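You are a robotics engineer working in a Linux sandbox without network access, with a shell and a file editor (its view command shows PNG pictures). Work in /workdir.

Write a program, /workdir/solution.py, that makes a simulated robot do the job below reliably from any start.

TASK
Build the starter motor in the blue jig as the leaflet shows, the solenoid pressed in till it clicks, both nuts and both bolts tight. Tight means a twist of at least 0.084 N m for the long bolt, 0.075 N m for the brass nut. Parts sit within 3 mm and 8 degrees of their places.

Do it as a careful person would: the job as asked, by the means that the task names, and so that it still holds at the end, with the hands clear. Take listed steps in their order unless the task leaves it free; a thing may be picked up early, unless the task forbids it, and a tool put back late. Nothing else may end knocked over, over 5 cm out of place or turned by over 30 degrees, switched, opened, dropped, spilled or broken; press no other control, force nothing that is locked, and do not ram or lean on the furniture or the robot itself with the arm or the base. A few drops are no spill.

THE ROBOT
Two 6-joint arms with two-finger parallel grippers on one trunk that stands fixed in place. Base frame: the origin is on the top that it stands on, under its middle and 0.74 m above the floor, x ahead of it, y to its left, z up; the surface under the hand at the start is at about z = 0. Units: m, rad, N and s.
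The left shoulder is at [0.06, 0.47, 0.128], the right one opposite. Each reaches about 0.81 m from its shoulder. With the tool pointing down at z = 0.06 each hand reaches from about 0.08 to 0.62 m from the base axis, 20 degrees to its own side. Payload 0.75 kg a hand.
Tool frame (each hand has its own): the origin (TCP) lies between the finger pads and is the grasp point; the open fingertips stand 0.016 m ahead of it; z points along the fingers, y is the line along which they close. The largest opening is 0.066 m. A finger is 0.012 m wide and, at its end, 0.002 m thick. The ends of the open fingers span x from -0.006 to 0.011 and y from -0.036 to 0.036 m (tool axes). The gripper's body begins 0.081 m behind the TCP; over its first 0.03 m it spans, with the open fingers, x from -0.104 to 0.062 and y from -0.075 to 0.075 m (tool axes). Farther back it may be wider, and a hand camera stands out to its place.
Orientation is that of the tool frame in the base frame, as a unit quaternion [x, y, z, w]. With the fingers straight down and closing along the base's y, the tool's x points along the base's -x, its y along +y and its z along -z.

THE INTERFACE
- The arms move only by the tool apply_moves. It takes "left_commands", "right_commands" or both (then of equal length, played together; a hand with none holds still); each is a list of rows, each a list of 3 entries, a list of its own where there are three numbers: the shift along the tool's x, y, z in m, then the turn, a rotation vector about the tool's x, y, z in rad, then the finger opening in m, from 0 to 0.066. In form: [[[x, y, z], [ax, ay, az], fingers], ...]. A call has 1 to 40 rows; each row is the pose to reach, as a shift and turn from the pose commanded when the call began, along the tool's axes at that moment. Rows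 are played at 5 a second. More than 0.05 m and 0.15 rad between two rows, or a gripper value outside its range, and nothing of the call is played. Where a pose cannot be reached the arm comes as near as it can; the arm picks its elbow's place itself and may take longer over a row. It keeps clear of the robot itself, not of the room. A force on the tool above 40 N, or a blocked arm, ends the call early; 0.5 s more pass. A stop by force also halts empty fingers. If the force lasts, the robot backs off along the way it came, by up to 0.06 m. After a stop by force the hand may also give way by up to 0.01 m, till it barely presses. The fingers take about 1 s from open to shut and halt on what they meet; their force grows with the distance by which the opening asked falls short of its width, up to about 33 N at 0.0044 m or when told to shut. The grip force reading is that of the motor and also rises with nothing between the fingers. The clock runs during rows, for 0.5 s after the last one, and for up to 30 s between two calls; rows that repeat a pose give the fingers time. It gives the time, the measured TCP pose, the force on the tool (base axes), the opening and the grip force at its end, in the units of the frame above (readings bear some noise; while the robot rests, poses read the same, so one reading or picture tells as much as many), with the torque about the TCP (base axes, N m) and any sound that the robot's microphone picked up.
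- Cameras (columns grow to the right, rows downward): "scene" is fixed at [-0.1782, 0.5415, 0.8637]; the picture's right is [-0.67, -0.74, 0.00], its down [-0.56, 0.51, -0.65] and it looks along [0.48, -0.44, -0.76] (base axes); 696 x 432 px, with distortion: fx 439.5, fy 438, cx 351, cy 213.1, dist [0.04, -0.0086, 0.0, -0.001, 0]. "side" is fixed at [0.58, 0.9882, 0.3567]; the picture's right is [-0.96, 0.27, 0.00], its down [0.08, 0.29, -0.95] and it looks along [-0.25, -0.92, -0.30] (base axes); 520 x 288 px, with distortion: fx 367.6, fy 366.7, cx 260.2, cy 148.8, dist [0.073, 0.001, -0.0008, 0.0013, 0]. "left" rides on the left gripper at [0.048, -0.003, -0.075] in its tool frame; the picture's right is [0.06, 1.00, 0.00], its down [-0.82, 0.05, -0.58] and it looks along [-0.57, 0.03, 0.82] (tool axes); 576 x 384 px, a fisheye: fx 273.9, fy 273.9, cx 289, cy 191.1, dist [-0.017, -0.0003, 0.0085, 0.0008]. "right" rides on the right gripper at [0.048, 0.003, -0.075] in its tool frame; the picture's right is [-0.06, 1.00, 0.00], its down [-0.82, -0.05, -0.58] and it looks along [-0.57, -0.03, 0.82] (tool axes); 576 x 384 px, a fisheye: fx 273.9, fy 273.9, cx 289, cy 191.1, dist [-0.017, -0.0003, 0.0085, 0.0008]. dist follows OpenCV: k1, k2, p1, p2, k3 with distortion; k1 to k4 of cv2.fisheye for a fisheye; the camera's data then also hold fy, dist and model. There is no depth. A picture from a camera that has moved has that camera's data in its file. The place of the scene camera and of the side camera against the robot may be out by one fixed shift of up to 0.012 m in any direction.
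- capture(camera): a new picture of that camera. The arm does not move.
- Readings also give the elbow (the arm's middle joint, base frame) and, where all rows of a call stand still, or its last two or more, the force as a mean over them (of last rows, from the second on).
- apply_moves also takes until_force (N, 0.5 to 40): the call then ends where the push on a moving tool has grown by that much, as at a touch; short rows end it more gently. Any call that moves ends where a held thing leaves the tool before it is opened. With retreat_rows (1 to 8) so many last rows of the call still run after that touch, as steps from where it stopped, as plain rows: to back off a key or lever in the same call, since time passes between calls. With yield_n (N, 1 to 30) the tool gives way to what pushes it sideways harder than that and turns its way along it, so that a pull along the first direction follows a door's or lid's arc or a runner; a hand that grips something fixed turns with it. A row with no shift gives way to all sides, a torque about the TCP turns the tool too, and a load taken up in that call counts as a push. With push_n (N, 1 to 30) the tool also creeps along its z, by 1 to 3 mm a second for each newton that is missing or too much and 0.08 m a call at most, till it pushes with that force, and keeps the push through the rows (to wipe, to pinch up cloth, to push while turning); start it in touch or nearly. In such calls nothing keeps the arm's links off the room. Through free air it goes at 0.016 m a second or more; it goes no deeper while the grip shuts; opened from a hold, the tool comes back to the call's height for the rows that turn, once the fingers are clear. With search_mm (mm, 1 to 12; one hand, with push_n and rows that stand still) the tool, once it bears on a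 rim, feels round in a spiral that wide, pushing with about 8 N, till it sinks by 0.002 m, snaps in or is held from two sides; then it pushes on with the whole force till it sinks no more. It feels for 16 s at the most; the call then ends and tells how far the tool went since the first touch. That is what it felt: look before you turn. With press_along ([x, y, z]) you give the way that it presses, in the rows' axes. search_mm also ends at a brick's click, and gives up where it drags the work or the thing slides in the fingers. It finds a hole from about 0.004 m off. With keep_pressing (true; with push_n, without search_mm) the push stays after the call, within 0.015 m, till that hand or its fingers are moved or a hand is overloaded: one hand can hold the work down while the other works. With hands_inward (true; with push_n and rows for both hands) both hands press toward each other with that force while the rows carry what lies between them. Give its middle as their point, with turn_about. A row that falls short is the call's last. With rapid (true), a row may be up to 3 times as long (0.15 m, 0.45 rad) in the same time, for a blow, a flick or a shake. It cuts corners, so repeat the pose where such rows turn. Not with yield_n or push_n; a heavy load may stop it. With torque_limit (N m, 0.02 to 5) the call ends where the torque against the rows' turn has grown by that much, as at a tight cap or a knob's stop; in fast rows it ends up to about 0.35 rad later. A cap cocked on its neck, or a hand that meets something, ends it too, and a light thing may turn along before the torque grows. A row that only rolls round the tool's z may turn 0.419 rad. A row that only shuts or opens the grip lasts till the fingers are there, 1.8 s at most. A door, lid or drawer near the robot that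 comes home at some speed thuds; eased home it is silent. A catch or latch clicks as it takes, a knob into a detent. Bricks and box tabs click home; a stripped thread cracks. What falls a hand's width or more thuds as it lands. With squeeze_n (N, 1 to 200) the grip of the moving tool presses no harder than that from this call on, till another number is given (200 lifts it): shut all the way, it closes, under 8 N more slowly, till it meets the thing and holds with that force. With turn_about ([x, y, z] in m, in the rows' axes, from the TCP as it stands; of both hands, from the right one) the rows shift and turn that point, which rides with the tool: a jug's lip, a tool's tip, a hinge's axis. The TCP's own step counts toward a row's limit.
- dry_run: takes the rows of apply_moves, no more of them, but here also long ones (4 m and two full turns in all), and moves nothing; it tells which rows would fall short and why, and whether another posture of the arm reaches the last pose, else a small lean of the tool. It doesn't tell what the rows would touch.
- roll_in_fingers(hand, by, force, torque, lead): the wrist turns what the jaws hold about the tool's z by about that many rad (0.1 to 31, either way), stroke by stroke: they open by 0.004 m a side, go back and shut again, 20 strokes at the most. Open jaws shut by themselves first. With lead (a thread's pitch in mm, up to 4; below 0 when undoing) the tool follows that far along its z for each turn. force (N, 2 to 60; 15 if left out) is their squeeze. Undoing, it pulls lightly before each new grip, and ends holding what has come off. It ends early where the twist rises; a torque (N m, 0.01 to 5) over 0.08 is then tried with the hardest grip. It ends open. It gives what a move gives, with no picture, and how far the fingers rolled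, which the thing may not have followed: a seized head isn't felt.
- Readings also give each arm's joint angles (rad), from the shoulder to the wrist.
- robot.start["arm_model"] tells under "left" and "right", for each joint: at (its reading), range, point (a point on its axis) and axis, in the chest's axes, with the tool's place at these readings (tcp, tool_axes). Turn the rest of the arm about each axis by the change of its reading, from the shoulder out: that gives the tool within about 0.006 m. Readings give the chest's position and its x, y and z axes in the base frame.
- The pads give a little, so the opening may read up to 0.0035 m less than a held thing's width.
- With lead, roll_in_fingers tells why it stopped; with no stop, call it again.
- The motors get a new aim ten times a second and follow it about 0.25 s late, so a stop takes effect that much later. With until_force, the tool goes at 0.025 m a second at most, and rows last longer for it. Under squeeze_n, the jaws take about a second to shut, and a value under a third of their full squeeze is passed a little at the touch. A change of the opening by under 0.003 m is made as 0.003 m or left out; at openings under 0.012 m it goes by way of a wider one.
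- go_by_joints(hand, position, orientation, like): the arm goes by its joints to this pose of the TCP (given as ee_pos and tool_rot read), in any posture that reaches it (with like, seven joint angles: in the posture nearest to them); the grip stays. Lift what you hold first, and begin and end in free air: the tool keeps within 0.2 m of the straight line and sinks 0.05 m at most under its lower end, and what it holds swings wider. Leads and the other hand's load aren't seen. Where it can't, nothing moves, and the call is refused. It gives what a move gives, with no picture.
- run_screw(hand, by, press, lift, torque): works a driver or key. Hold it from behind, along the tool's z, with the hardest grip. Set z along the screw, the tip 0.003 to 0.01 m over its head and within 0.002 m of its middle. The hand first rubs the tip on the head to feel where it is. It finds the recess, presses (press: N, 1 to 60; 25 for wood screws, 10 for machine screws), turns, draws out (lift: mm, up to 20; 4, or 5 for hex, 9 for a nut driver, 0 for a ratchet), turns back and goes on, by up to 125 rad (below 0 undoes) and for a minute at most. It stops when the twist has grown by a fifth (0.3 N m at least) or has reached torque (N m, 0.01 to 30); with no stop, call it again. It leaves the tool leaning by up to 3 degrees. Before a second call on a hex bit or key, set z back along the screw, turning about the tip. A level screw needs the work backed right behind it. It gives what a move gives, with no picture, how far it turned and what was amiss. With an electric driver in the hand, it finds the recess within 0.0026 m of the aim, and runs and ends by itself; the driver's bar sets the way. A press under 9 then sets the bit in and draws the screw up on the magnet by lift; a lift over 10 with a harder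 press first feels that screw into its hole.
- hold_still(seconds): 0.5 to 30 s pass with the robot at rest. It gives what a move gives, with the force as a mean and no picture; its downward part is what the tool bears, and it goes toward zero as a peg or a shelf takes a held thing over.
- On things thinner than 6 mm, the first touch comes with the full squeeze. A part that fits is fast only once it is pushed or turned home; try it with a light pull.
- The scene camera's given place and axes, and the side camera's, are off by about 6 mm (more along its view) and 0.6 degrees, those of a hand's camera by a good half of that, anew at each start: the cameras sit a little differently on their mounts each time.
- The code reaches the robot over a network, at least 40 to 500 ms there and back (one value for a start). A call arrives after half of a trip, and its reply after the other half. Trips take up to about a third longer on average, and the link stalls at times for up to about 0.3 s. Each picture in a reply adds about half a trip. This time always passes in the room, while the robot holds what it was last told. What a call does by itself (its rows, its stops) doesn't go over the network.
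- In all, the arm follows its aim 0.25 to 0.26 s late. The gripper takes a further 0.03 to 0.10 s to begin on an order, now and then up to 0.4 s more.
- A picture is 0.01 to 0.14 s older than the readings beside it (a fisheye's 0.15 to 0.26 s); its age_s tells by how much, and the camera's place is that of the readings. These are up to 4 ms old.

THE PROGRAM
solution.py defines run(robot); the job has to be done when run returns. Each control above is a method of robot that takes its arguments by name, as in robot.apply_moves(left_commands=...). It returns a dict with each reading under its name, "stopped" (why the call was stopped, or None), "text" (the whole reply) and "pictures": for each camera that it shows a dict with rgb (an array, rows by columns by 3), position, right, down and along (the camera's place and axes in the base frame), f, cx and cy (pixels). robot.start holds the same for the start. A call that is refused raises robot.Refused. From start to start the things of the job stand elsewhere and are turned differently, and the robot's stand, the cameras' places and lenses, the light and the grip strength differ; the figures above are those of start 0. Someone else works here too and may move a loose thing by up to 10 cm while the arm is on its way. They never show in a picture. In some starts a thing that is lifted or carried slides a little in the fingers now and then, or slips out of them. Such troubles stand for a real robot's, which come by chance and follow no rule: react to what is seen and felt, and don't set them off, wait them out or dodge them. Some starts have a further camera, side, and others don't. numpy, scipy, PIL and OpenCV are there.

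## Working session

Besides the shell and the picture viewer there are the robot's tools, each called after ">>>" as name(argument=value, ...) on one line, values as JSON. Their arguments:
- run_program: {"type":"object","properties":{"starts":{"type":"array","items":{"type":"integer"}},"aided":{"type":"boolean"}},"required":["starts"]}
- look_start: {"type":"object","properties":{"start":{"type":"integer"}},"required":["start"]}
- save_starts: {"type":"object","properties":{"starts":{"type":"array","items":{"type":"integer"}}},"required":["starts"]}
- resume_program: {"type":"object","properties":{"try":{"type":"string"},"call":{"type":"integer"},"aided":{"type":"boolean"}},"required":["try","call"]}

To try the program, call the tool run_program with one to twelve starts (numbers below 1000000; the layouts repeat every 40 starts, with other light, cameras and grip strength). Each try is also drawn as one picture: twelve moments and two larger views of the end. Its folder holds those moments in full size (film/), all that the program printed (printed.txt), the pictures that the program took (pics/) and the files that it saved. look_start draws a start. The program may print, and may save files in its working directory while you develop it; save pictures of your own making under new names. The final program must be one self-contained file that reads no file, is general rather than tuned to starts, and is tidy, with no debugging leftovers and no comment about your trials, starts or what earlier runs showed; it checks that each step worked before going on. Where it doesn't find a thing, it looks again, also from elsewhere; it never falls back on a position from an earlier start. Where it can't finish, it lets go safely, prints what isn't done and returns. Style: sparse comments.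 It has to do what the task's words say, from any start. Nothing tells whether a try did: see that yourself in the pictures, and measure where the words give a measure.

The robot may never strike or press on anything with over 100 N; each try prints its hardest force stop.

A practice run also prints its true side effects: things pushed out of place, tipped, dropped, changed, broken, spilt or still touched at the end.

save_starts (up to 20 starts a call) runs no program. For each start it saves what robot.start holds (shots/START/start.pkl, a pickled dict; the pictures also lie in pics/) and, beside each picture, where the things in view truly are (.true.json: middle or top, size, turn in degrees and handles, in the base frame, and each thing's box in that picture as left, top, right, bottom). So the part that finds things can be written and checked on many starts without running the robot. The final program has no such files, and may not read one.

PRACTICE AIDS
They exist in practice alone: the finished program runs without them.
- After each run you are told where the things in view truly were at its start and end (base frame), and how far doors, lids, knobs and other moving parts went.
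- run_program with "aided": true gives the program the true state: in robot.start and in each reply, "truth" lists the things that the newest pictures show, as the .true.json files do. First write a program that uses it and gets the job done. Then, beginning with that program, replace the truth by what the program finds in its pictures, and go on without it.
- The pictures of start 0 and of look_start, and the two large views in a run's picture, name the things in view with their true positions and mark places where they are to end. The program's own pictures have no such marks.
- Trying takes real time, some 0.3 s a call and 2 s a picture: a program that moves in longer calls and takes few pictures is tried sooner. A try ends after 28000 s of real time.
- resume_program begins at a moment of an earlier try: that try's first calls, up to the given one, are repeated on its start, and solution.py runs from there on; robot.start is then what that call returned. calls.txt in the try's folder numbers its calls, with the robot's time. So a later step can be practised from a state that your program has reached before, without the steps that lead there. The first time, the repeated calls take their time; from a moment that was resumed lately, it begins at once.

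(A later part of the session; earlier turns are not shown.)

```bash
cd /workdir; cat src/h_plan.py src/f_room.py
```

```text
# ---------------------------------------------------------------- choosing grasps

BACK, HOVER = 0.055, 0.018
AZIMUTHS = np.arange(0, 360, 15)
TILTS = (0, 10, 20, 30, 40, 50, 60, 75, 90)
PICKING = ((0, 0.02, 0), (0, 0.012, 0.2), (0, 0.007, 0.6), (0.002, 0.012, 1.0), (0.002, 0.007, 1.4), (0.005, 0.012, 1.8))


class Pinch:
    """A band of a part (mm) for the fingers to close on, along its y turned by one of these angles."""

    def __init__(self, low, high, width, at=(0, 0), angles=AZIMUTHS, tilt=90, cost=0.0):
        self.low, self.high, self.width, self.at = low * MM, high * MM, width * MM, np.array(at) * MM
        self.angles, self.tilt, self.cost = angles, tilt, cost

    def tool(self, tilt, flip):
        along = np.clip((self.high - self.low) / 2, 0.003, 0.008)
        height = self.low + along * np.cos(tilt) + PAD_HALF * abs(np.sin(tilt))
        return shift(*self.at, height) @ rz(flip) @ ry(tilt) @ DOWN @ shift(-PAD, 0, along - TIP)


class Part:
    def __init__(self, weight, pinches, keyed=False, stands=True):
        self.weight, self.keyed, self.stands = weight, keyed, stands
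        kinds = [(pinch, tilt, flip) for pinch in pinches for flip in ((0, np.pi) if pinch.at.any() else (0,))
                 for tilt in sorted({*TILTS, *np.negative(TILTS)}) if abs(tilt) <= pinch.tilt]
        self.pinches = [kind[0] for kind in kinds]
        self.picking = [way for way in PICKING if way[0] < pinches[0].high - pinches[0].low - 0.0035]
        self.tools = spin(2, AZIMUTHS * DEG)[:, None] @ [pinch.tool(tilt * DEG, flip) for pinch, tilt, flip in kinds]
        self.widths = np.tile([pinch.width for pinch in self.pinches], (len(AZIMUTHS), 1))
        self.merit = np.array([np.where(np.isin(AZIMUTHS, pinch.angles), -pinch.cost - abs(tilt) / 50, -np.inf)
                               for pinch, tilt, _ in kinds]).T


SIXTHS, ASKEW = range(0, 360, 60), range(15, 360, 30)
PARTS = {
    'nose': Part(3, [Pinch(55, 66.6, 18.3, (0, 39.6), [270], 30), Pinch(55, 66.6, 6.1, (0, 33.5), [45, 60, 75, 90, 105, 120, 135], 30, 0.3)], keyed=True),
    'pinion': Part(2, [Pinch(63, 76, 25.8), Pinch(42, 56, 39.2, cost=0.5)]),
    'ring': Part(0.5, [Pinch(14, 25, 60, tilt=40)]),
    'carrier': Part(1, [Pinch(66.7, 76, 32.1, (-7.6, 0), [90, 210, 330], 50), Pinch(56, 65, 43.8, cost=0.5)], stands=False),
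    'planet': Part(0.2, [Pinch(4, 12, 18, tilt=40)]),
    'bearing': Part(0.3, [Pinch(3, 10.5, 21, tilt=40)]),
    'armature': Part(4, [Pinch(91, 107, 27.8), Pinch(52, 70, 44.4, cost=0.5)], stands=False),
    'barrel': Part(5.7, [Pinch(73, 90, 2.5, (0, 31.3), tilt=40)]),
    'plunger': Part(1.3, [Pinch(29, 44, 21.8)]),
    'solenoid': Part(6, [Pinch(47, 63, 53), Pinch(33, 49, 53, cost=0.1)], keyed=True),
    'brushes': Part(0.5, [Pinch(3, 11.6, 55.6, angles=[45, 135, 225, 315], tilt=50)], keyed=True),
    'cover': Part(0.7, [Pinch(27, 37.5, 20.2, tilt=50)], keyed=True),
    'nut': Part(0.1, [Pinch(3, 9, 12.8, angles=SIXTHS, tilt=40), Pinch(3, 9, 12.8, angles=ASKEW, tilt=40, cost=0.5)]),
    'bolt': Part(0.2, [Pinch(127.5, 134, 10.4, angles=SIXTHS, tilt=50), Pinch(127.5, 134, 10.4, angles=ASKEW, tilt=50, cost=0.5)],
                 stands=False),
}


LIFT = 0.03
REGRASP = 1.5
ANCHORS = [(0.19, 0), *[(x, side * y) for x, y in ((0.2, 0.16), (0.36, 0.2), (0.32, 0.34), (0.46, 0.1), (0.48, 0.33))
                        for side in (1, -1)]]


class Seat:
    """Where a part goes, in mm on another one: the heights at which to line it up, and how far it may slide home alone."""

    def __init__(self, name, on, place, gates, drop=0, slop=2.5, through=None, hides=()):
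        self.name, self.place, self.gates = name, np.array(place) * MM, np.array(gates) * MM
        self.slop, self.hides, self.names = slop * MM, hides, (on, through or on)
        self.ways = [(height * MM, 0.006, height / 12) for height in range(0, drop + 1, 3)]
        self.on = self.socket = self.thing = None
        self.yaw = 0.0

    def find_in(self, room):
        self.on, self.socket = (room.named(name)[0] for name in self.names)

    def at(self, height):
        """The part's pose at this height over the seat; high up it is in line with what it has to pass through."""
        T = upright(self.on.T) @ pose(self.place + height * EZ) @ rz(self.yaw)
        if height > self.gates[0] - 0.03:
            T[:2, 3] = apply(upright(self.socket.T), self.place)[:2]
        return T


def reachable(arm, tools, rise):
    """How easily the arm reaches these tool poses and those behind and above them: 0 at best, -inf if not at all."""
    q = arm.solve(np.array([tools, tools @ shift(z=-BACK), shift(z=rise) @ tools]))
    reach = slack(q).min(0)
    return np.where((reach > 0.03) & (np.abs(q - q[0]).max((0, -1)) < 0.9), np.minimum(reach / 0.25 - 1, 0), -np.inf)


def rate(room, arm, tools, widths, rise, ways, skip=(), wanted=True):
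    """Rates tool poses, each with the best of the (height, spare opening, cost) ways that leave the hand room."""
    score = np.where(wanted, reachable(arm, tools, rise), -np.inf)
    roomy, chosen = np.full(score.shape, -np.inf), np.zeros((*score.shape, 2))
    for height, spare, cost in ways:
        for width in np.unique(widths):
            k = np.isfinite(score) & (widths == width) & (roomy < -cost)
            if k.any():
                free = np.full(k.sum(), 0.004)
                for back in (0, 0.015, 0.035, BACK):
                    live = free > 0
                    if live.any():
                        q = arm.solve(shift(z=height) @ tools[k][live] @ shift(z=-back))
                        free[live] = np.minimum(free[live], room.clearance(
                            arm, q, min(width + spare, OPEN), 0.004, skip, np.zeros((0, 4)), load=False))
                merit = np.where(free > 0.0003, free / 0.004 - 1 - cost, -np.inf)
                chosen[k] = np.where((merit > roomy[k])[:, None], (height, spare), chosen[k])
                roomy[k] = np.maximum(roomy[k], merit)
    return score + roomy, chosen


def swing(thing, T, tools):
    """The cost of the part's weight turning it about the fingers' closing line."""
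    lever = apply(T, thing.shape.centre) - (tools @ (PAD, 0, 0.01, 1))[..., :3]
    return (PARTS[thing.name].weight * (np.cross(lever, EZ) * tools[..., :3, 1]).sum(-1) / 0.06) ** 2


def roll_of(q):
    return q[..., 5] - q[..., 0]


def free_spots(room, thing, radius):
    """Places on the bench with room for the part, from one side to the other."""
    grid = np.stack(np.meshgrid(np.arange(0.14, 0.6, 0.01), np.arange(-0.45, 0.46, 0.01)), -1).reshape(-1, 2)
    taken = np.concatenate([apply(t.T, t.shape.skin[:400])[:, :2] for t in room.things if t is not thing])
    free = np.minimum(cKDTree(taken).query(grid)[0],
                      (np.linalg.norm(grid[:, None] - room.posts[:, :2], axis=-1) - room.posts[:, 3]).min(1)) - radius
    merit = np.where(free > 0.015, np.minimum(free, 0.07), -1) - 0.35 * np.linalg.norm(grid - np.array(ANCHORS)[:, None], axis=-1)
    return thinned(grid[merit.argmax(1)], 0.05)


class Plan:
    """The ways to bring a part to its seat: at once, or by setting it down to take it anew."""

    def __init__(self, room, thing, seat):
        self.room, self.thing, self.seat, self.part = room, thing, seat, PARTS[thing.name]
        for arm in room.arms:
            arm.forget()
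        seat.yaw, self.lift = 0.0, room.lift(thing)
        self.seats = np.array([rate(room, arm, seat.at(0) @ self.part.tools, self.part.widths, seat.gates[0] + HOVER, seat.ways,
                                    [thing], np.isfinite(self.part.merit) | (not self.part.keyed))[0] for arm in room.arms])
        self.seat_rolls = np.array([roll_of(arm.solve(seat.at(0) @ self.part.tools)) for arm in room.arms])
        self.rests = None

    def grasps(self, T, lift=LIFT, wanted=True):
        """Rates every grasp of both arms for the part at this pose."""
        part, was = self.part, self.thing.T
        self.thing.T, held = T, [arm.held for arm in self.room.arms]
        for arm in self.room.arms:
            arm.held = None
        scores, ways = zip(*(rate(self.room, arm, T @ part.tools, part.widths, lift, part.picking,
                                  wanted=np.isfinite(part.merit) & wanted) for arm in self.room.arms))
        for arm, thing in zip(self.room.arms, held):
            arm.held = thing
        self.thing.T = was
        return np.array(scores) - swing(self.thing, T, T @ part.tools), np.array(ways)

    def straight_in(self, T):
        """Rates every grasp for the way from this pose to the seat."""
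        rolls = np.array([roll_of(arm.solve(T @ self.part.tools)) for arm in self.room.arms])
        if self.part.keyed:
            return self.part.merit + self.seats - 0.04 * (rolls - self.seat_rolls) ** 2
        return self.part.merit + (self.seats[:, None] - 0.04 * (rolls[:, :, None] - self.seat_rolls[:, None]) ** 2).max(2)

    def lay_out(self):
        """Lists poses in which to set the part down, and rates grasps there by reach alone."""
        thing, part, shape = self.thing, self.part, self.thing.shape
        attitudes = [shape.resting(EZ)] * part.stands
        for up in (thing.T[2, :3], unit(thing.T[2, :3] * [1, 1, 0] + 1e-3 * EX)):
            rest = shape.resting(up)
            if 1 < lean_of(rest) < 2.4 and len(attitudes) == part.stands:
                attitudes.append(rest)
        self.rests, tables = [], []
        for rest in attitudes:
            tools = rest @ part.tools
            lowest = np.array([[(hand_points(width + 0.012)[0] @ T[2, :3]).min() + T[2, 3] for T, width in zip(*row)]
                               for row in zip(tools, part.widths)])
            k = np.isfinite(part.merit) & (lowest > -0.003)
            radius = np.linalg.norm(apply(rest, shape.skin)[:, :2], axis=1).max()
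            for spot in free_spots(self.room, thing, radius):
                for yaw in np.arange(12) * np.pi / 6:
                    T, table = shift(*spot) @ rz(yaw), np.full((2, *k.shape), -np.inf, 'f4')
                    table[:, k] = [reachable(arm, T @ tools[k], LIFT) - swing(thing, rest, tools[k]) for arm in self.room.arms]
                    self.rests.append(T @ rest)
                    tables.append(table)
        self.rests, self.tables = np.array(self.rests), np.array(tables)
        self.checked = np.zeros(len(tables), bool)
        self.last_leg = np.array([(table + self.straight_in(T)).max() for T, table in zip(self.rests, tables)])

    def best_rest(self, arrival):
        """The best pose to set the part down in, given the rating of the way to each; with its rating."""
        if self.rests is None:
            self.lay_out()
        for _ in range(12):
            onward = (self.tables + self.last_leg[:, None, None, None]).max(0) + self.part.merit - REGRASP
            score = arrival() + np.maximum(self.last_leg, (self.tables + onward).max((1, 2, 3))) - REGRASP
            n = score.argmax()
            if self.checked[n] or not np.isfinite(score[n]):
                return n, score[n]
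            self.tables[n], self.checked[n] = self.grasps(self.rests[n], LIFT, np.isfinite(self.tables[n]).any(0))[0], True
            self.last_leg[n] = (self.tables[n] + self.straight_in(self.rests[n])).max()
        score = np.where(self.checked, score, -np.inf)
        return score.argmax(), score.max()

    def pick(self, failed):
        """The arm, the grasp, its (height, spare opening), and whether it leads straight to the seat."""
        picks, ways = self.grasps(self.thing.T, self.lift)
        for arm, (azimuth, kind) in failed:
            picks[self.room.arms.index(arm)] -= 0.1
            picks[self.room.arms.index(arm), np.arange(azimuth - 2, azimuth + 3) % len(AZIMUTHS), kind] -= 0.4
        score, direct = picks + self.straight_in(self.thing.T), True
        if score.max() < -REGRASP - 1 and np.isfinite(picks).any():
            n, worth = self.best_rest(lambda: (self.tables + picks + self.part.merit).max((1, 2, 3)))
            if worth > score.max():
                score, direct = picks + self.part.merit + self.tables[n], False
        if not np.isfinite(score.max()):
            raise Trouble(f'no grasp was found for the {self.thing.name}')
        side, *k = np.unravel_index(score.argmax(), score.shape)
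        log('plan', self.room.arms[side].name, k, direct, score.max(), self.part.merit[tuple(k)], ways[side][tuple(k)] / MM)
        return self.room.arms[side], tuple(k), ways[side][tuple(k)], direct

    def reach_with(self, arm, goals, rise, ways):
        """Rates these poses of the held part for the grip that the arm has on it."""
        tools = goals @ inv(arm.grip)
        score, chosen = rate(self.room, arm, tools, np.full(len(goals), arm.width), rise, ways)
        return score - 0.04 * (roll_of(arm.solve(tools)) - roll_of(arm.q)) ** 2, chosen

    def way_in(self, arm):
        """Turns the seat to suit the present grip; gives the (height, spare opening) to let go at, if it can be reached."""
        seat = self.seat
        seat.yaw = 0.0
        yaws = np.zeros(1) if self.part.keyed else np.arange(48) * np.pi / 24
        score, ways = self.reach_with(arm, seat.at(0) @ spin(2, yaws), seat.gates[0] + HOVER, seat.ways)
        log('insert', score.max(), ways[score.argmax()] / MM)
        seat.yaw = yaws[score.argmax()]
        return tuple(ways[score.argmax()]) if np.isfinite(score.max()) else None

    def goal_on_bench(self, arm):
        if self.rests is None:
            self.lay_out()
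        arrival, ways = self.reach_with(arm, self.rests, LIFT, [(0, 0.012, 0), (0, 0.006, 0.3), (0.004, 0.006, 1.5)])
        n, worth = self.best_rest(lambda: arrival)
        n = n if np.isfinite(worth) else arrival.argmax()
        log('rest', worth, tw(self.rests[n]), self.last_leg[n], self.checked.sum())
        if not np.isfinite(arrival[n]):
            raise Trouble(f'no place was found to set the {self.thing.name} down')
        return self.rests[n], ways[n]


# ---------------------------------------------------------------- the room and routes through it

POSTS = np.array([(0, 0, 0.03, 0.065), *[(-0.17 * z, 0, z, 0.045) for z in np.arange(0.09, 0.7, 0.05)],
                  *[(0.06, y, z, r) for y in (-0.47, 0.47) for z, r in ((-0.13, 0.19), (0.05, 0.085), (0.11, 0.08))]])
HAND_BALLS = np.array([(0, 0, -0.01, 0.04), (0, 0.03, -0.05, 0.04), (0, -0.03, -0.05, 0.04), (0, 0.05, -0.095, 0.04),
                       (0, -0.05, -0.095, 0.04), (0.04, 0, -0.085, 0.035), (-0.065, 0, -0.125, 0.06),
                       (0, 0, -0.14, 0.05), (0, 0, -0.2, 0.055)])
UPPER_ARM = np.array([(0, 0, 0.19), (0, 0, 0.25), (0, 0, 0.3)])
LOWER_ARM = np.array([(0, 0, z) for z in np.linspace(0, 0.3, 7)])
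LINK_RADIUS = 0.06
PAD, PAD_HALF, TIP = 0.0014, 0.007, 0.0178


class Thing:
    def __init__(self, name, T, lost=False):
        self.name, self.shape, self.T, self.lost = name, shape_of(name), T, lost
        self.seated = self.covered = self.examined = False

    @property
    def middle(self):
        return apply(self.T, self.shape.middle)


def thinned(points, size):
    return points[np.unique(np.floor(points / size), axis=0, return_index=True)[1]]


@functools.cache
def finger_points():
    shape = shape_of('fingerp')
    points = np.r_[shape.points, shape.skin]
    tip = points[:, 2] > -0.008
    pad = [(x, y, z) for x in np.linspace(PAD - PAD_HALF, PAD + PAD_HALF, 5) for y in (0, 0.003) for z in TIP - np.arange(3) * 0.0035]
    return np.r_[pad, thinned(points[tip], 0.0035), thinned(points[~tip], 0.009)]


def hand_points(gap):
    """Points on the hand in the tool's axes, each with the room that it needs."""
    finger, palm = finger_points() + gap / 2 * EY, shape_of('palm').skin
    return np.r_[finger, finger * [1, -1, 1], palm], np.r_[np.zeros(2 * len(finger)), np.full(len(palm), 0.006)]


def link_points(frames):
    return np.concatenate([apply(frames[1], UPPER_ARM), apply(frames[2], LOWER_ARM)], -2)


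class Room:
    """Both arms and all that is known to stand around them."""

    def __init__(self, robot):
        self.robot, self.things = robot, []
        self.arms = [Arm(robot, name) for name in ('left', 'right')]
        self.floor, self.wall = 0.155, np.array([1, 0, 0, 0.68])
        self.posts, self.errors, self.rng = POSTS, np.zeros(42), np.random.default_rng(0)

    def other(self, arm):
        return self.arms[arm is self.arms[0]]

    def named(self, name):
        return [t for t in self.things if t.name == name]

    def learn(self, views):
        """Fits the joints' zeros, both ends of each arm and the trunk's place to the true tool poses of these views."""
        prior = np.repeat([0.012, 0.035, 0.003, 0.003, 0.003, 0.004] * 2, 3)
        prior = np.r_[prior, 0.02, 0.02, 0.001, 0.001, 0.001, 0.05] ** -2
        for arm in self.arms:
            arm.forget()
        for _ in range(3):
            H, b = np.diag(prior), -prior * self.errors
            for view in views:
                arm, A = view.arm, np.zeros((6, 42))
                frames, first = arm.frames(view.q), 18 * self.arms.index(arm)
                back = inv(frames[-1])
                A[:, first:first + 18] = np.c_[jacobian(frames), adjoint(back @ arm.base), np.eye(6)]
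                A[:, 36:], miss = adjoint(back), untwist(back @ view.tool.T)
                weight = np.linalg.inv(view.tool.spread + np.diag([0.0007] * 3 + [0.003] * 3) ** 2)
                weight /= max(1, miss @ weight @ miss / 30) ** 0.5
                H, b = H + A.T @ weight @ A, b + A.T @ weight @ miss
            self.errors += np.linalg.solve(H, b)
            trunk = twist(self.errors[36:])
            for arm, x in zip(self.arms, self.errors[:36].reshape(2, 18)):
                arm.base = arm.fitted = trunk @ arm.shoulder @ twist(x[6:12])
                arm.zero, arm.tip = x[:6].copy(), twist(x[12:])
        self.posts = np.c_[apply(trunk, POSTS[:, :3]), POSTS[:, 3]]

    def balls(self, arm, q):
        """The arm at q, with what it holds, as rows of x, y, z and radius."""
        frames = arm.frames(q)
        joints = link_points(frames)
        balls = [np.c_[joints, np.full(len(joints), LINK_RADIUS)],
                 np.c_[apply(frames[-1], HAND_BALLS[:, :3]), HAND_BALLS[:, 3]]]
        if arm.held:
            balls.append([[*apply(frames[-1] @ arm.grip, arm.held.shape.middle), arm.held.shape.radius]])
        return np.concatenate(balls)

    def clearance(self, arm, q, gap, most=0.02, skip=(), balls=None, load=True):
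        """The free room around the arm in each of the postures q, up to most."""
        frames = arm.frames(np.atleast_2d(q))
        points, radii = hand_points(gap)
        if arm.held and load:
            skin = apply(arm.grip, thinned(arm.held.shape.skin, 0.008))
            points, radii = np.r_[points, skin], np.r_[radii, np.zeros(len(skin))]
        points = np.concatenate([apply(frames[-1], points), link_points(frames)], 1).astype('f4')
        radii = np.r_[radii, np.full(points.shape[1] - len(radii), LINK_RADIUS)].astype('f4')
        free = np.minimum(np.minimum(points[..., 2] - self.floor, self.wall[3] - points @ self.wall[:3]) - radii, most).min(1)
        other = self.other(arm)
        balls = np.r_[self.posts, self.balls(other, other.q) if balls is None else balls]
        coarse = np.concatenate([apply(frames[-1], HAND_BALLS[:, :3]), link_points(frames)], 1)
        sizes = np.r_[HAND_BALLS[:, 3], np.full(coarse.shape[1] - len(HAND_BALLS), LINK_RADIUS)]
        near = np.linalg.norm(coarse[:, :, None] - balls[:, :3], axis=-1) - sizes[:, None] - balls[:, 3]
        for ball in np.flatnonzero(near.min((0, 1)) < most + 0.1):
            k = np.flatnonzero(near[..., ball].min(1) < most + 0.1)
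            away = np.linalg.norm(points[k] - balls[ball, :3].astype('f4'), axis=-1) - radii - balls[ball, 3]
            free[k] = np.minimum(free[k], away.min(1))
        low, high = points.min(1) - LINK_RADIUS - most, points.max(1) + LINK_RADIUS + most
        for thing in self.things:
            shape, middle = thing.shape, thing.middle
            k = np.flatnonzero(((middle + shape.radius > low) & (middle - shape.radius < high)).all(1) & (free > -0.004))
            if thing is arm.held or thing in skip or thing.covered or thing.lost or not len(k):
                continue
            local = apply(inv(thing.T).astype('f4'), points[k])
            rough = np.maximum(shape.low.astype('f4') - local, local - shape.high.astype('f4')).max(-1) - radii
            i, j = np.nonzero(rough < free[k, None])
            if len(i):
                np.minimum.at(free, k[i], shape.distance(local[i, j], most + radii[j].max()) - radii[j])
        return free

    def lift(self, thing):
        """How far a thing has to rise to come out of whatever it stands in."""
        near = [t for t in self.things if t is not thing and not t.lost and norm(t.middle - thing.middle) < 0.2]
        skin = apply(thing.T, thinned(thing.shape.skin, 0.004))
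        for rise in np.arange(0.02, 0.14, 0.005):
            if all(t.shape.distance(apply(inv(t.T), skin + rise * EZ), 0.005).min() > 0.004 for t in near):
                break
        return rise + 0.01

    def route(self, arm, goal, level, margin=0.02):
        """A joint path to the goal that keeps clear of everything; if level, the tool keeps its slant."""
        gap, ends = max(arm.gap, arm.opening) if not arm.held else arm.gap, np.array([arm.q, goal])
        tight = self.clearance(arm, ends, gap, margin)
        tools = arm.frames(ends)[-1]

        def levelled(q):
            if not level:
                return q
            T = arm.frames(q)[-1]
            up = T[:, :3, :3] @ tools[1, 2, :3]
            T[:, :3, :3] = Rotation.from_rotvec(unit(np.cross(up, EZ)) * np.arccos(np.clip(up[:, 2:], -1, 1))).as_matrix() @ T[:, :3, :3]
            return np.clip(arm.solve(T), JOINT_LOW + 0.02, JOINT_HIGH - 0.02)

        def passes(q):
            T = arm.frames(q)[-1]
            away = np.linalg.norm(T[:, None, :3, 3] - tools[:, :3, 3], axis=-1)
            need = np.minimum((np.minimum(0.7 * tight, tight - 0.002) + 0.2 * away).min(1), margin - 1e-4)
            return (self.clearance(arm, q, gap, margin) >= need) & ((T[:, 2, :3] @ tools[1, 2, :3] > 0.99) | (not level))

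        def leg(a, b):
            """The postures from a to b, or None if that way isn't free."""
            q = levelled(np.linspace(a, b, int(np.abs((b - a) * [1, 1, 1, 0.5, 0.5, 0.3]).max() / 0.03) + 2))
            smooth = np.abs(np.diff(np.r_[[a], q, [b]], axis=0)).max() < 0.4
            return q if smooth and (len(q) < 8 or passes(q[2::4]).all()) and passes(q).all() else None

        nodes, known = ends, {(0, 1): leg(*ends)}
        if known[0, 1] is not None:
            return np.r_[known[0, 1], [goal]]
        for spread in (0.3, 0.6, 1.0, 1.0):
            share = np.clip(self.rng.uniform(-0.3, 1.3, (60, 1)), 0, 1)
            fresh = ends[0] + share * (ends[1] - ends[0]) + self.rng.normal(0, spread, (60, 6)) * [0.3, 0.3, 0.4, 0.3, 0.4, 0.3]
            fresh[:, 1] -= spread * self.rng.uniform(0, 0.7, 60)
            exits = [arm.solve(shift(z=up) @ T @ shift(z=-back)) for T in tools
                     for up, back in ((0, 0.06 * spread), (0.1 * spread, 0.1 * spread), (0.15 * spread, 0))]
            fresh = levelled(np.clip(np.r_[fresh, exits], JOINT_LOW + 0.05, JOINT_HIGH - 0.05))
            nodes = np.r_[nodes, fresh[passes(fresh)]]
            cost = np.linalg.norm((nodes[:, None] - nodes) * [1, 1, 1, 0.5, 0.5, 0.3], axis=-1) ** 1.1 + 0.05
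            for _ in range(60):
                for (i, j), way in known.items():
                    cost[i, j] = cost[j, i] = 0 if way is None else cost[i, j]
                before = dijkstra(cost, indices=0, return_predecessors=True)[1]
                if before[1] < 0:
                    break
                path = [1]
                while path[0]:
                    path.insert(0, before[path[0]])
                for pair in zip(path, path[1:]):
                    if pair not in known:
                        known[pair] = leg(*nodes[list(pair)])
                    if known[pair] is None:
                        break
                else:
                    return np.concatenate([known[pair] for pair in zip(path, path[1:])] + [[goal]])
        if level:
            return self.route(arm, goal, False, margin)
        raise Trouble(f'no free way for the {arm.name} arm')

    def travel(self, arm, goal, speed=0.22):
        if np.abs(goal - arm.q).max() > 0.01:
            if arm.adrift and self.clearance(arm, arm.q, arm.gap, 0.01)[0] > 0.008:
                with contextlib.suppress(Trouble):
                    arm.find_aim()
            level = bool(arm.held) and arm.tool[2, :3] @ arm.frames(goal)[-1][2, :3] > 0.985
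            path = self.route(arm, goal, level)
            for piece in np.array_split(path, 2 if arm.held and len(path) > 12 else 1):
                if not arm.follow(piece, speed) and np.abs(piece[-1] - arm.q).max() > 0.08:
                    raise Trouble(f'the {arm.name} arm was stopped on its way')

    def visit(self, arm, postures, balls=None):
        """Brings the open hand to the first of these postures that has room; tells whether it could."""
        batches = np.array_split(postures, len(postures) // 25 + 1)
        free = (q[self.clearance(arm, q, OPEN, 0.03, balls=balls) > 0.025] for q in batches if len(q))
        for q in itertools.islice((q[0] for q in free if len(q)), 4):
            with contextlib.suppress(Trouble):
                self.travel(arm, q)
                return True
        return False

    def rise(self, arm):
        """Lifts a low hand straight up or back, where it has room for that."""
        for T in (shift(z=0.1) @ arm.tool, shift(z=0.05) @ arm.tool @ shift(z=-0.05), arm.tool @ shift(z=-0.06)):
            with contextlib.suppress(Trouble):
                if arm.tool[2, 3] > 0.18 or self.clearance(arm, arm.line(T)[1:], arm.gap, 0.005).min() > 0.002 and arm.go(T):
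                    return

    def park(self, arm):
        self.travel(arm, np.array([-0.2 * arm.side, -0.45, 1.9, 0, 1.3, 0]))

    def make_way(self, arm, postures):
        """Parks the other arm if it stands near any of these postures."""
        other = self.other(arm)
        theirs, mine = self.balls(other, other.q), np.concatenate([self.balls(arm, q) for q in postures])
        if (np.linalg.norm(mine[:, None, :3] - theirs[:, :3], axis=-1) - mine[:, 3:] - theirs[:, 3]).min() < 0.03:
            self.park(other)
```

```bash
cd /workdir; cat src/g_look.py src/d_vision.py; cat dev/x8.py dev/go.sh
```

```text
# ---------------------------------------------------------------- looking with the hands' cameras

def fingers_at(chain, gap):
    return [(shape_of(name), [*chain, shift(y=side * gap / 2)]) for name, side in (('fingerp', 1), ('fingerm', -1))]


class View:
    """A picture from a hand's camera, with the true pose of that hand still to be fitted."""

    def __init__(self, arm, doubt=1.0):
        self.arm, self.picture = arm, arm.picture()
        self.q, self.gap = arm.q, arm.gap
        if arm.sighted is not None:
            doubt *= min(1.0, 0.35 + 2 * np.abs(arm.q - arm.sighted).max())
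        self.tool = Guess(arm.tool, 0.003 * min(doubt, 2.5), 0.012 * doubt, (0, 0, -0.03))
        self.camera = [self.tool, arm.mount]
        for shape, chain in fingers_at([inv(arm.mount)], self.gap):
            for solid in shape.solids:
                rim = apply(Sight.product(chain), np.concatenate([edge[0] for edge in solid.edges(4)]) * MM)
                rim = rim[unit(rim)[:, 2] > 0.15]
                if len(rim) > 2:
                    hull = cv2.convexHull(self.picture.pixels(rim).astype(np.int32))
                    cv2.fillConvexPoly(self.picture.blocked, hull, 1)
                    cv2.polylines(self.picture.blocked, [hull], True, 1, 7)


def screens_before(eye, solid, solids):
    """The solids, each a shape with a chain, that may hide a part of this one."""
    def cone(shape, chain):
        ray = apply(Sight.product(chain), shape.middle) - eye
        return unit(ray), np.arcsin(min(1, shape.radius / norm(ray))), norm(ray)

    way, width, far = cone(*solid)
    found = []
    for other in solids:
        ray, spread, away = cone(*other)
        if other is not solid and way @ ray > np.cos(width + spread) and away - other[0].radius < far + solid[0].radius:
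            found.append((away, other))
    return [other for _, other in sorted(found, key=lambda entry: entry[0])]


def sights_of(room, views, things, chains=None):
    """Sights of these things in these views; chains gives the poses of those being fitted."""
    chains, sights = chains or {}, []
    tools = {arm: arm.tool for arm in room.arms} | {view.arm: view.tool for view in views}
    chains = {arm.held: [tools[arm], arm.grip] for arm in room.arms if arm.held} | chains
    solids = {t: (t.shape, chains.get(t, [t.T])) for t in [*room.things, *things]
              if t in chains or not (t.covered or t.lost or t.name == 'leaflet')}
    for view in views:
        eye, other = Sight.product(view.camera), room.other(view.arm)
        hand = [*fingers_at([tools[other]], other.gap), (shape_of('palm'), [tools[other]])]
        for thing in things:
            shape, chain = solids[thing]
            middle = apply(inv(eye) @ Sight.product(chain), shape.middle)
            if norm(middle) < 0.42 and unit(middle)[2] > 0.4 - shape.radius / norm(middle):
                screens = screens_before(eye[:3, 3], solids[thing], [*solids.values(), *hand])
                trust = 0.15 if thing is view.arm.held and thing.name == 'bolt' else min(1, 0.2 / norm(middle)) ** 2
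                sights.append(Sight(view.picture, view.camera, shape, chain, screens, trust))
                sights[-1].thing, sights[-1].view = thing, view
    return sights


def agreement(sights, thing=None, view=None):
    """The share of the expected edges that the pictures show."""
    chosen = [s for s in sights if thing in (None, s.thing) and view in (None, s.view) and len(s.k) >= 8]
    return sum(s.match() * len(s.k) for s in chosen) / max(1, sum(len(s.k) for s in chosen))


def support(sights):
    """The edges that are there, less a share of all that are expected."""
    return sum(s.trust * (s.match() - 0.3) * len(s.k) / (s.k[-1] + 1) for s in sights if len(s.k) >= 8)


def viewpoints(arm, target, distances, rises, above=0.25):
    """Postures whose camera shows the target above the picture's middle, with the ways they look."""
    grid = np.meshgrid(np.arange(24) * np.pi / 12, np.array(rises) * DEG, distances, [0, np.pi])
    azimuth, rise, distance, roll = (a.ravel() for a in grid)
    frames = spin(2, azimuth) @ spin(1, np.pi / 2 + rise)
    frames[:, :3, 3] = target - distance[:, None] * frames[:, :3, 2]
    q = arm.solve(frames @ spin(2, roll - np.pi / 2) @ rx(-above) @ inv(arm.mount))
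    keep = slack(q) > 0.08
    return q[keep], frames[keep]


def calibrate_mount(arm, room):
    """Fits the camera's place on the hand to the fingers that it sees."""
    mount, sights = Guess(arm.mount, 0.002, 0.005), []
    for opening in (OPEN, 0.02):
        arm.set_fingers(opening)
        picture = arm.picture()
        picture.blocked[300:] = 1
        sights += [Sight(picture, [mount], *finger) for finger in fingers_at([], arm.gap)]
    hunt(sights, mount)
    fit(sights, [mount], (2.5, 1.5, 1, 0.7))
    arm.mount = mount.T
    arm.set_fingers(OPEN)


def blue_spot(picture, camera):
    """The middle of the largest patch of the jig's blue on the bench, and its area."""
    x, y = np.meshgrid(np.arange(0.1, 0.52, 0.004), np.arange(-0.35, 0.35, 0.004))
    points = np.stack([x, y, np.full(x.shape, 0.03)], -1)
    pixels = picture.pixels(apply(inv(camera), points))
    r, g, b = np.moveaxis(cv2.remap(picture.rgb, pixels.astype('f4'), None, cv2.INTER_LINEAR) + 4.0, -1, 0)
    blue = ndimage.binary_opening(picture.shows(pixels) & (b > 1.45 * r) & (b > 1.25 * g), iterations=2)
    patches, count = ndimage.label(ndimage.binary_closing(blue, iterations=4))
    if not count:
        return None, 0
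    patch = patches == np.bincount(patches[patches > 0]).argmax()
    return points[patch].mean(0), patch.sum() * 0.004 ** 2


def find_jig(room):
    """Finds the jig in the scene camera or, failing that, from the hands."""
    for arm in (None, *room.arms, None):
        if arm:
            q, _ = viewpoints(arm, np.array([0.3, 0, 0]), [0.38], [60, 75])
            room.travel(arm, q[np.abs(q - arm.q).max(1).argmin()])
        picture = arm.picture() if arm else Picture(room.robot.capture(camera='scene')['pictures']['scene'])
        place, area = blue_spot(picture, picture.given)
        if area > 0.008:
            jig = Guess(shift(*place[:2]) @ rz(-np.pi / 2), (0.015, 0.015, 0.005), (0.005, 0.005, 0.08))
            sights = [Sight(picture, [picture.given], shape_of('jig'), [jig])]
            hunt(sights, jig)
            fit(sights, [jig])
            if sights[0].match() > 0.25:
                return Thing('jig', shift(*jig.T[:2, 3]) @ rz(heading(jig.T[:3, 0])))
        if arm:
            room.park(arm)
    raise Trouble("the jig wasn't found")


def calibrate_arm(room, arm, jig, views):
    """Learns the arm's errors from four more views of the jig, in postures as unlike as can be."""
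    q, _ = viewpoints(arm, jig.middle, [0.24, 0.3], [45, 60, 75, 88])
    q = q[(room.clearance(arm, q, OPEN, 0.04) > 0.03) & (slack(q) > 0.15)]
    tried, before = [], len(views)
    while len(views) < before + 4:
        if len(tried) == 10 or not len(q):
            raise Trouble(f"the {arm.name} camera doesn't make out the jig")
        novelty = np.linalg.norm((q[:, None] - tried) * [1, 2, 2, 1, 1, 0.4], axis=-1).min(1) if tried else -np.abs(q - arm.q).max(1)
        tried.append(q[novelty.argmax()])
        room.travel(arm, tried[-1])
        view = View(arm, 2.5 if len(views) > before else 4)
        sights = sights_of(room, [view], [jig])
        hunt(sights, view.tool, 8000)
        fit(sights, [view.tool], (6, 4, 2.5, 1.5, 1, 0.7))
        if agreement(sights) > 0.35:
            views.append(view)
            room.learn(views)

# ---------------------------------------------------------------- pictures and model fitting

class Picture:
    def __init__(self, data):
        self.rgb = np.asarray(data['rgb'], np.uint8)
        self.size = np.array(self.rgb.shape[1::-1])
        self.focal = np.array([data['f'], data.get('fy', data['f'])])
        self.centre = np.array([data['cx'], data['cy']])
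        self.dist = np.array(data.get('dist', np.zeros(5)), float)
        self.fisheye = data.get('model') == 'fisheye'
        axes = np.array([data['right'], data['down'], data['along']]).T
        self.given = pose(data['position'], Rotation.from_matrix(axes).as_matrix())
        self.blocked = np.zeros(self.rgb.shape[:2], np.uint8)
        if self.fisheye:
            self.blocked += 1
            cv2.circle(self.blocked, tuple(int(c) for c in self.centre), 280, 0, -1)

    @property
    @functools.lru_cache(5)
    def slopes(self):
        tone = np.sqrt(cv2.GaussianBlur(self.rgb.astype('f4'), (0, 0), 0.7) + 6) * 20
        tone = cv2.transform(tone, np.array([[0.3, 0.5, 0.2], [0.7, 0, -0.7], [-0.4, 0.8, -0.4]], 'f4'))
        return [cv2.Scharr(tone, -1, *d, scale=1 / 32) for d in ((1, 0), (0, 1))]

    @property
    @functools.lru_cache(8)
    def ridges(self):
        """Edge strength (0 to 255), blurred and sharp, for each of eight directions of the normal."""
        gx, gy = self.slopes
        xx, xy, yy = (np.einsum('ijk,ijk->ij', a, b) for a, b in ((gx, gx), (gx, gy), (gy, gy)))
        maps = np.zeros((2, 8, *xx.shape), np.uint8)
        for i, (c, s) in enumerate(polar(1, 22.5 * i) for i in range(8)):
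            across = float(c * c) * xx + float(2 * c * s) * xy + float(s * s) * yy
            g = np.sqrt(np.maximum(2.5 * across - 1.5 * (xx + yy), 0))
            g = (255 * g / (g + 5)).astype(np.uint8)
            maps[:, i] = cv2.GaussianBlur(cv2.dilate(g, None), (0, 0), 1.8), g
        maps[:, :, self.blocked > 0] = maps[:, :, [0, -1]] = maps[:, :, :, [0, -1]] = 40
        return maps

    def strength(self, pixels, normals, sharp):
        """Mean edge strength, 0 to 1, of outlines given as (..., n, 2) pixels."""
        ways = np.round(np.arctan2(normals[..., 1], normals[..., 0]) * 8 / np.pi).astype(int) % 8
        u, v = (np.clip((pixels[..., a] + 0.5).astype(int), 0, self.size[a] - 1) for a in (0, 1))
        return self.ridges[int(sharp)][ways, v, u].mean(-1) / 255

    def pixels(self, points):
        """Pixels of points given in the camera's frame."""
        x, y, z = np.moveaxis(points, -1, 0)
        k = self.dist
        if self.fisheye:
            r = np.maximum(np.hypot(x, y), 1e-9)
            angle = np.minimum(np.arctan2(r, z), 1.5)
            a2 = angle * angle
            scale = angle * (1 + a2 * (k[0] + a2 * (k[1] + a2 * (k[2] + a2 * k[3])))) / r
            return np.stack([x * scale, y * scale], -1) * self.focal + self.centre
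        z = np.maximum(z, 0.4 * np.hypot(x, y) + 1e-9)
        x, y = x / z, y / z
        r2 = np.minimum(x * x + y * y, 1.5)
        scale = 1 + r2 * (k[0] + r2 * (k[1] + r2 * k[4]))
        return np.stack([x * scale + 2 * k[2] * x * y + k[3] * (r2 + 2 * x * x),
                         y * scale + 2 * k[3] * x * y + k[2] * (r2 + 2 * y * y)], -1) * self.focal + self.centre

    def rays(self, pixels):
        """Unit directions of pixels in the camera's frame."""
        want = flat = (np.asarray(pixels, float) - self.centre) / self.focal
        for _ in range(4):
            r = np.maximum(np.linalg.norm(flat, axis=-1, keepdims=True), 1e-9)
            rays = np.concatenate([flat * np.sin(r) / r, np.cos(r)] if self.fisheye else [flat, r * 0 + 1], -1)
            flat = flat + want - (self.pixels(rays) - self.centre) / self.focal
        return unit(rays)

    def shows(self, pixels):
        inside = ((pixels > 2) & (pixels < self.size - 3)).all(-1)
        u, v = np.moveaxis(np.where(inside[..., None], pixels + 0.5, 0).astype(int), -1, 0)
        return inside & (self.blocked[v, u] == 0)

    def contrast(self, pixels, normals):
        """Strength of the edges that cross the normals at these (n, m, 2) pixels."""
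        where = pixels.astype('f4')
        gx, gy = (cv2.remap(g, where, None, cv2.INTER_LINEAR) for g in self.slopes)
        nx, ny = normals.T.astype('f4')[:, :, None, None]
        across, along = gx * nx + gy * ny, gy * nx - gx * ny
        return np.sqrt(np.maximum((across * across - 1.5 * along * along).sum(-1), 0))


def in_sight(picture, shape, M, points, normals, screens):
    """Which surface points of a shape at M (camera frame) the picture shows."""
    seen = picture.shows(picture.pixels(apply(M, points)))
    lifted = points + normals * shape.cell * 1.1
    for other, N in [(shape, M), *screens]:
        k = np.flatnonzero(seen)
        back = inv(N)
        seen[k] = ~other.hides(apply(back @ M, lifted[k]), back[:3, 3])
    return seen


def outline(picture, shape, M, screens=(), most=400):
    """Indices of the shape's edge samples that should show as edges."""
    eye = inv(M)[:3, 3].astype('f4')
    a, b = np.einsum('fij,ij->fi', shape.faces, eye - shape.points)
    k = np.flatnonzero(np.where(shape.crease, (a > 0) | (b > 0), a * b < 0))
    k = k[picture.shows(picture.pixels(apply(M, shape.points[k])))][:3 * most]
    return k[in_sight(picture, shape, M, shape.points[k], unit(shape.faces[:, k].sum(0)), screens)][:most]


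def across_edges(picture, shape, M, k):
    """Pixels of edge samples, the normals there, and how a twist of the shape moves the pixels."""
    points = shape.points[k].astype(float)
    steps = np.r_[np.zeros((1, 3)), np.eye(3) * 1e-5][:, None]
    pixels = picture.pixels(apply(M, points + steps))
    motion = np.moveaxis(pixels[1:] - pixels[0], 0, -1) / 1e-5
    along = unit(np.einsum('npa,na->np', motion, shape.tangents[k]))
    return pixels[0], along[:, ::-1] * [1, -1], np.concatenate([motion, np.cross(points[:, None], motion)], -1)


class Guess:
    """A pose to be fitted, with its spread (m and rad) about a pivot, along the outer frame's axes."""

    def __init__(self, T, place, angle, pivot=(0, 0, 0)):
        self.T = self.prior = T
        A = adjoint(pose(-apply(T, pivot)) @ T)
        self.weight = A.T @ np.diag(np.r_[np.ones(3) / place, np.ones(3) / angle] ** 2) @ A
        self.spread = np.linalg.inv(self.weight)

    def moved(self):
        return untwist(inv(self.prior) @ self.T)


class Sight:
    """A shape in a picture. Both poses are chains of matrices and guesses, multiplied in order."""

    def __init__(self, picture, camera, shape, place, screens=(), trust=1.0):
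        self.picture, self.camera, self.shape, self.place = picture, camera, shape, place
        self.screens, self.trust = screens, trust
        self.k = np.zeros(0, int)

    @staticmethod
    def product(chain):
        T = np.eye(4)
        for link in chain:
            T = T @ (link.T if isinstance(link, Guess) else link)
        return T

    def relative(self):
        return inv(self.product(self.camera)) @ self.product(self.place)

    def levers(self):
        """For each guess, the twist of the shape (own frame) per twist of the guess."""
        back = inv(self.product(self.place))
        for chain, sign in ((self.place, 1), (self.camera, -1)):
            for i, link in enumerate(chain):
                if isinstance(link, Guess):
                    yield link, sign * adjoint(back @ self.product(chain[:i + 1]))

    def choose(self):
        view = inv(self.product(self.camera))
        screens = [(shape, view @ self.product(chain)) for shape, chain in self.screens]
        self.k = outline(self.picture, self.shape, self.relative(), screens)

    def search(self, reach):
        """Finds the edges within reach pixels of each sample."""
        pixels, normals, motion = across_edges(self.picture, self.shape, self.relative(), self.k)
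        self.J = np.einsum('np,npa->na', normals, motion)
        steps = np.arange(-reach - 1, reach + 2.0)
        g = self.picture.contrast(pixels[:, None] + steps[:, None] * normals[:, None], normals)
        a, b, c = g[:, :-2], g[:, 1:-1], g[:, 2:]
        peak = (b > a) & (b >= c)
        self.offsets = steps[1:-1] + peak * 0.5 * (a - c) / np.minimum(a - 2 * b + c, -1e-6)
        self.strength = peak * b * b / (b * b + 16) * np.sqrt(b / (b.max(1, keepdims=True) + 1e-6))

    def pull(self, moved, blur):
        gap = self.offsets - moved[:, None]
        w = self.strength * np.exp(-0.5 * (gap / blur) ** 2)
        total = w.sum(1) + 1e-9
        return (w * gap).sum(1) / total, total / (total + 0.25)

    def match(self):
        """The share of the expected edges that are there, 0 to 1."""
        if len(self.k) < 8:
            return 0.0
        self.search(3)
        return float(np.minimum((self.strength * np.exp(-0.5 * (self.offsets / 0.9) ** 2)).sum(1), 1).mean())


def fit(sights, guesses, blurs=(4, 2.5, 1.5, 1, 0.7)):
    """Moves the guesses until the model edges lie on the picture's, from coarse to fine."""
    slot = {id(g): slice(6 * i, 6 * i + 6) for i, g in enumerate(guesses)}
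    n = 6 * len(guesses)
    for stage, blur in enumerate(blurs):
        rows = []
        for s in sights:
            if stage in (0, 2):
                s.choose()
            if len(s.k) >= 8:
                s.search(int(2.5 * blur + 2))
                A = np.zeros((6, n))
                for guess, lever in s.levers():
                    if id(guess) in slot:
                        A[:, slot[id(guess)]] += lever
                rows.append((s, s.J @ A))
        away = np.concatenate([g.moved() for g in guesses])
        prior = np.zeros((n, n))
        for g in guesses:
            prior[slot[id(g)], slot[id(g)]] = g.weight
        x, H = np.zeros(n), prior
        for _ in range(4):
            H, b = prior.copy(), -prior @ (away + x)
            for s, J in rows:
                gap, w = s.pull(J @ x, blur)
                w = w * s.trust * min(0.5, 60 / len(w)) / (0.15 + 0.3 * blur * blur)
                H += (J.T * w) @ J
                b += J.T @ (w * gap)
            x += np.linalg.solve(H, b)
        spread = np.linalg.inv(H)
        for g in guesses:
            g.T = g.T @ twist(x[slot[id(g)]])
            g.spread = spread[slot[id(g)], slot[id(g)]]


def hunt(sights, guess, draws=3000):
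    """Moves a guess to the best of many poses drawn from its spread."""
    root, rows = np.linalg.cholesky(guess.spread), []
    for s in sights:
        levers = [lever for link, lever in s.levers() if link is guess]
        if levers:
            s.choose()
        if levers and len(s.k) >= 8:
            pixels, normals, motion = across_edges(s.picture, s.shape, s.relative(), s.k[:100])
            rows.append((s.picture, pixels.astype('f4'), normals, (motion @ sum(levers) @ root).astype('f4')))
    if not rows:
        return
    rng = np.random.default_rng(0)
    x = rng.normal(0, 1.3, (draws, 6)).astype('f4')
    x[0] = 0
    for size in (0.5, 0.3, 0.15, 0.07, 0):
        score = sum(len(pixels) * picture.strength(pixels + np.tensordot(x, motion, (1, 2)), normals, size < 0.2)
                    for picture, pixels, normals, motion in rows) / sum(len(row[1]) for row in rows)
        best = x[np.argsort(0.003 * (x * x).sum(1) - score)[:20]]
        x = np.r_[best, best.repeat(draws // 80, 0) + rng.normal(0, size, (draws // 80 * 20, 6))].astype('f4')
    guess.T = guess.T @ twist(root @ best[0])

RESUME=None; PRE=''; STOP=0; MAXTROUBLE=99; MAXTIME=3600; SKIP=True
import resource
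class Halt(Exception): pass
def dev_trouble(job):
    Dev.troubles=getattr(Dev,'troubles',0)+1
    if Dev.troubles>MAXTROUBLE or Dev.simt>MAXTIME: raise Halt()
def quiet(f):
    def g(*a,**k):
        was,Dev.pics=Dev.pics,False
        try: return f(*a,**k)
        finally: Dev.pics=was
    return g
survey,recognise,find_turn=quiet(survey),quiet(recognise),quiet(find_turn)
def work(job):
    if not job.room.things: survey(job.room,['rack','pad','stand',*(seat.name for seat in seats())])
    skipped=[]
    while len(job.todo)>STOP:
        action,seat=job.todo[0]; checkpoint(job,f'{action} {seat.name} rss {resource.getrusage(0).ru_maxrss//1000}')
        try: getattr(job,action)(seat)
        except Halt: raise
        except Exception as t:
            print('FAILED',action,seat.name,'at',Dev.calls,t); log('FAILED',action,seat.name,t)
            if not isinstance(t,Trouble): traceback.print_exc(file=sys.stdout)
            if not SKIP or seat.name in ('nose','carrier','solenoid','cover') and action=='place' or Dev.simt>MAXTIME: raise Trouble('dev')
            job.empty_hands(seat); skipped.append(seat)
            job.todo=[job.todo[0]]+[x for x in job.todo[1:] if x[1] is not seat or action!='place']
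        job.todo.pop(0)
        log('TRUTH',[(t['name'],t['centre'],t['yaw'],t['tilt']) for t in Dev.truth if NAMES[t['name']] in (seat.name,seat.socket.name)])
    checkpoint(job,'end')
def run(robot):
    robot=Proxy(robot)
    try:
        job=restore(RESUME,robot) if RESUME else Job(robot)
        room=job.room; exec(PRE)
        try: work(job); print('built',round(Dev.simt))
        except (Trouble,Halt) as t: print('stopped',t,round(Dev.simt),len(job.todo))
        if not STOP: job.clear_away()
    except Exception: traceback.print_exc(file=sys.stdout)
#!/bin/bash
# go.sh RUN CALL extra-python files...
echo -e "\nRESUME=$( [ "$1" = - ] && echo None || echo "'$(ls -d /workdir/runs/$1* | head -1)/state_$2.pkl'")\n$3" > /workdir/dev/opt.py
shift 3; python3 /workdir/dev/build.py hook.py "$@" opt.py; python3 -c "import ast;ast.parse(open('/workdir/solution.py').read())"
```

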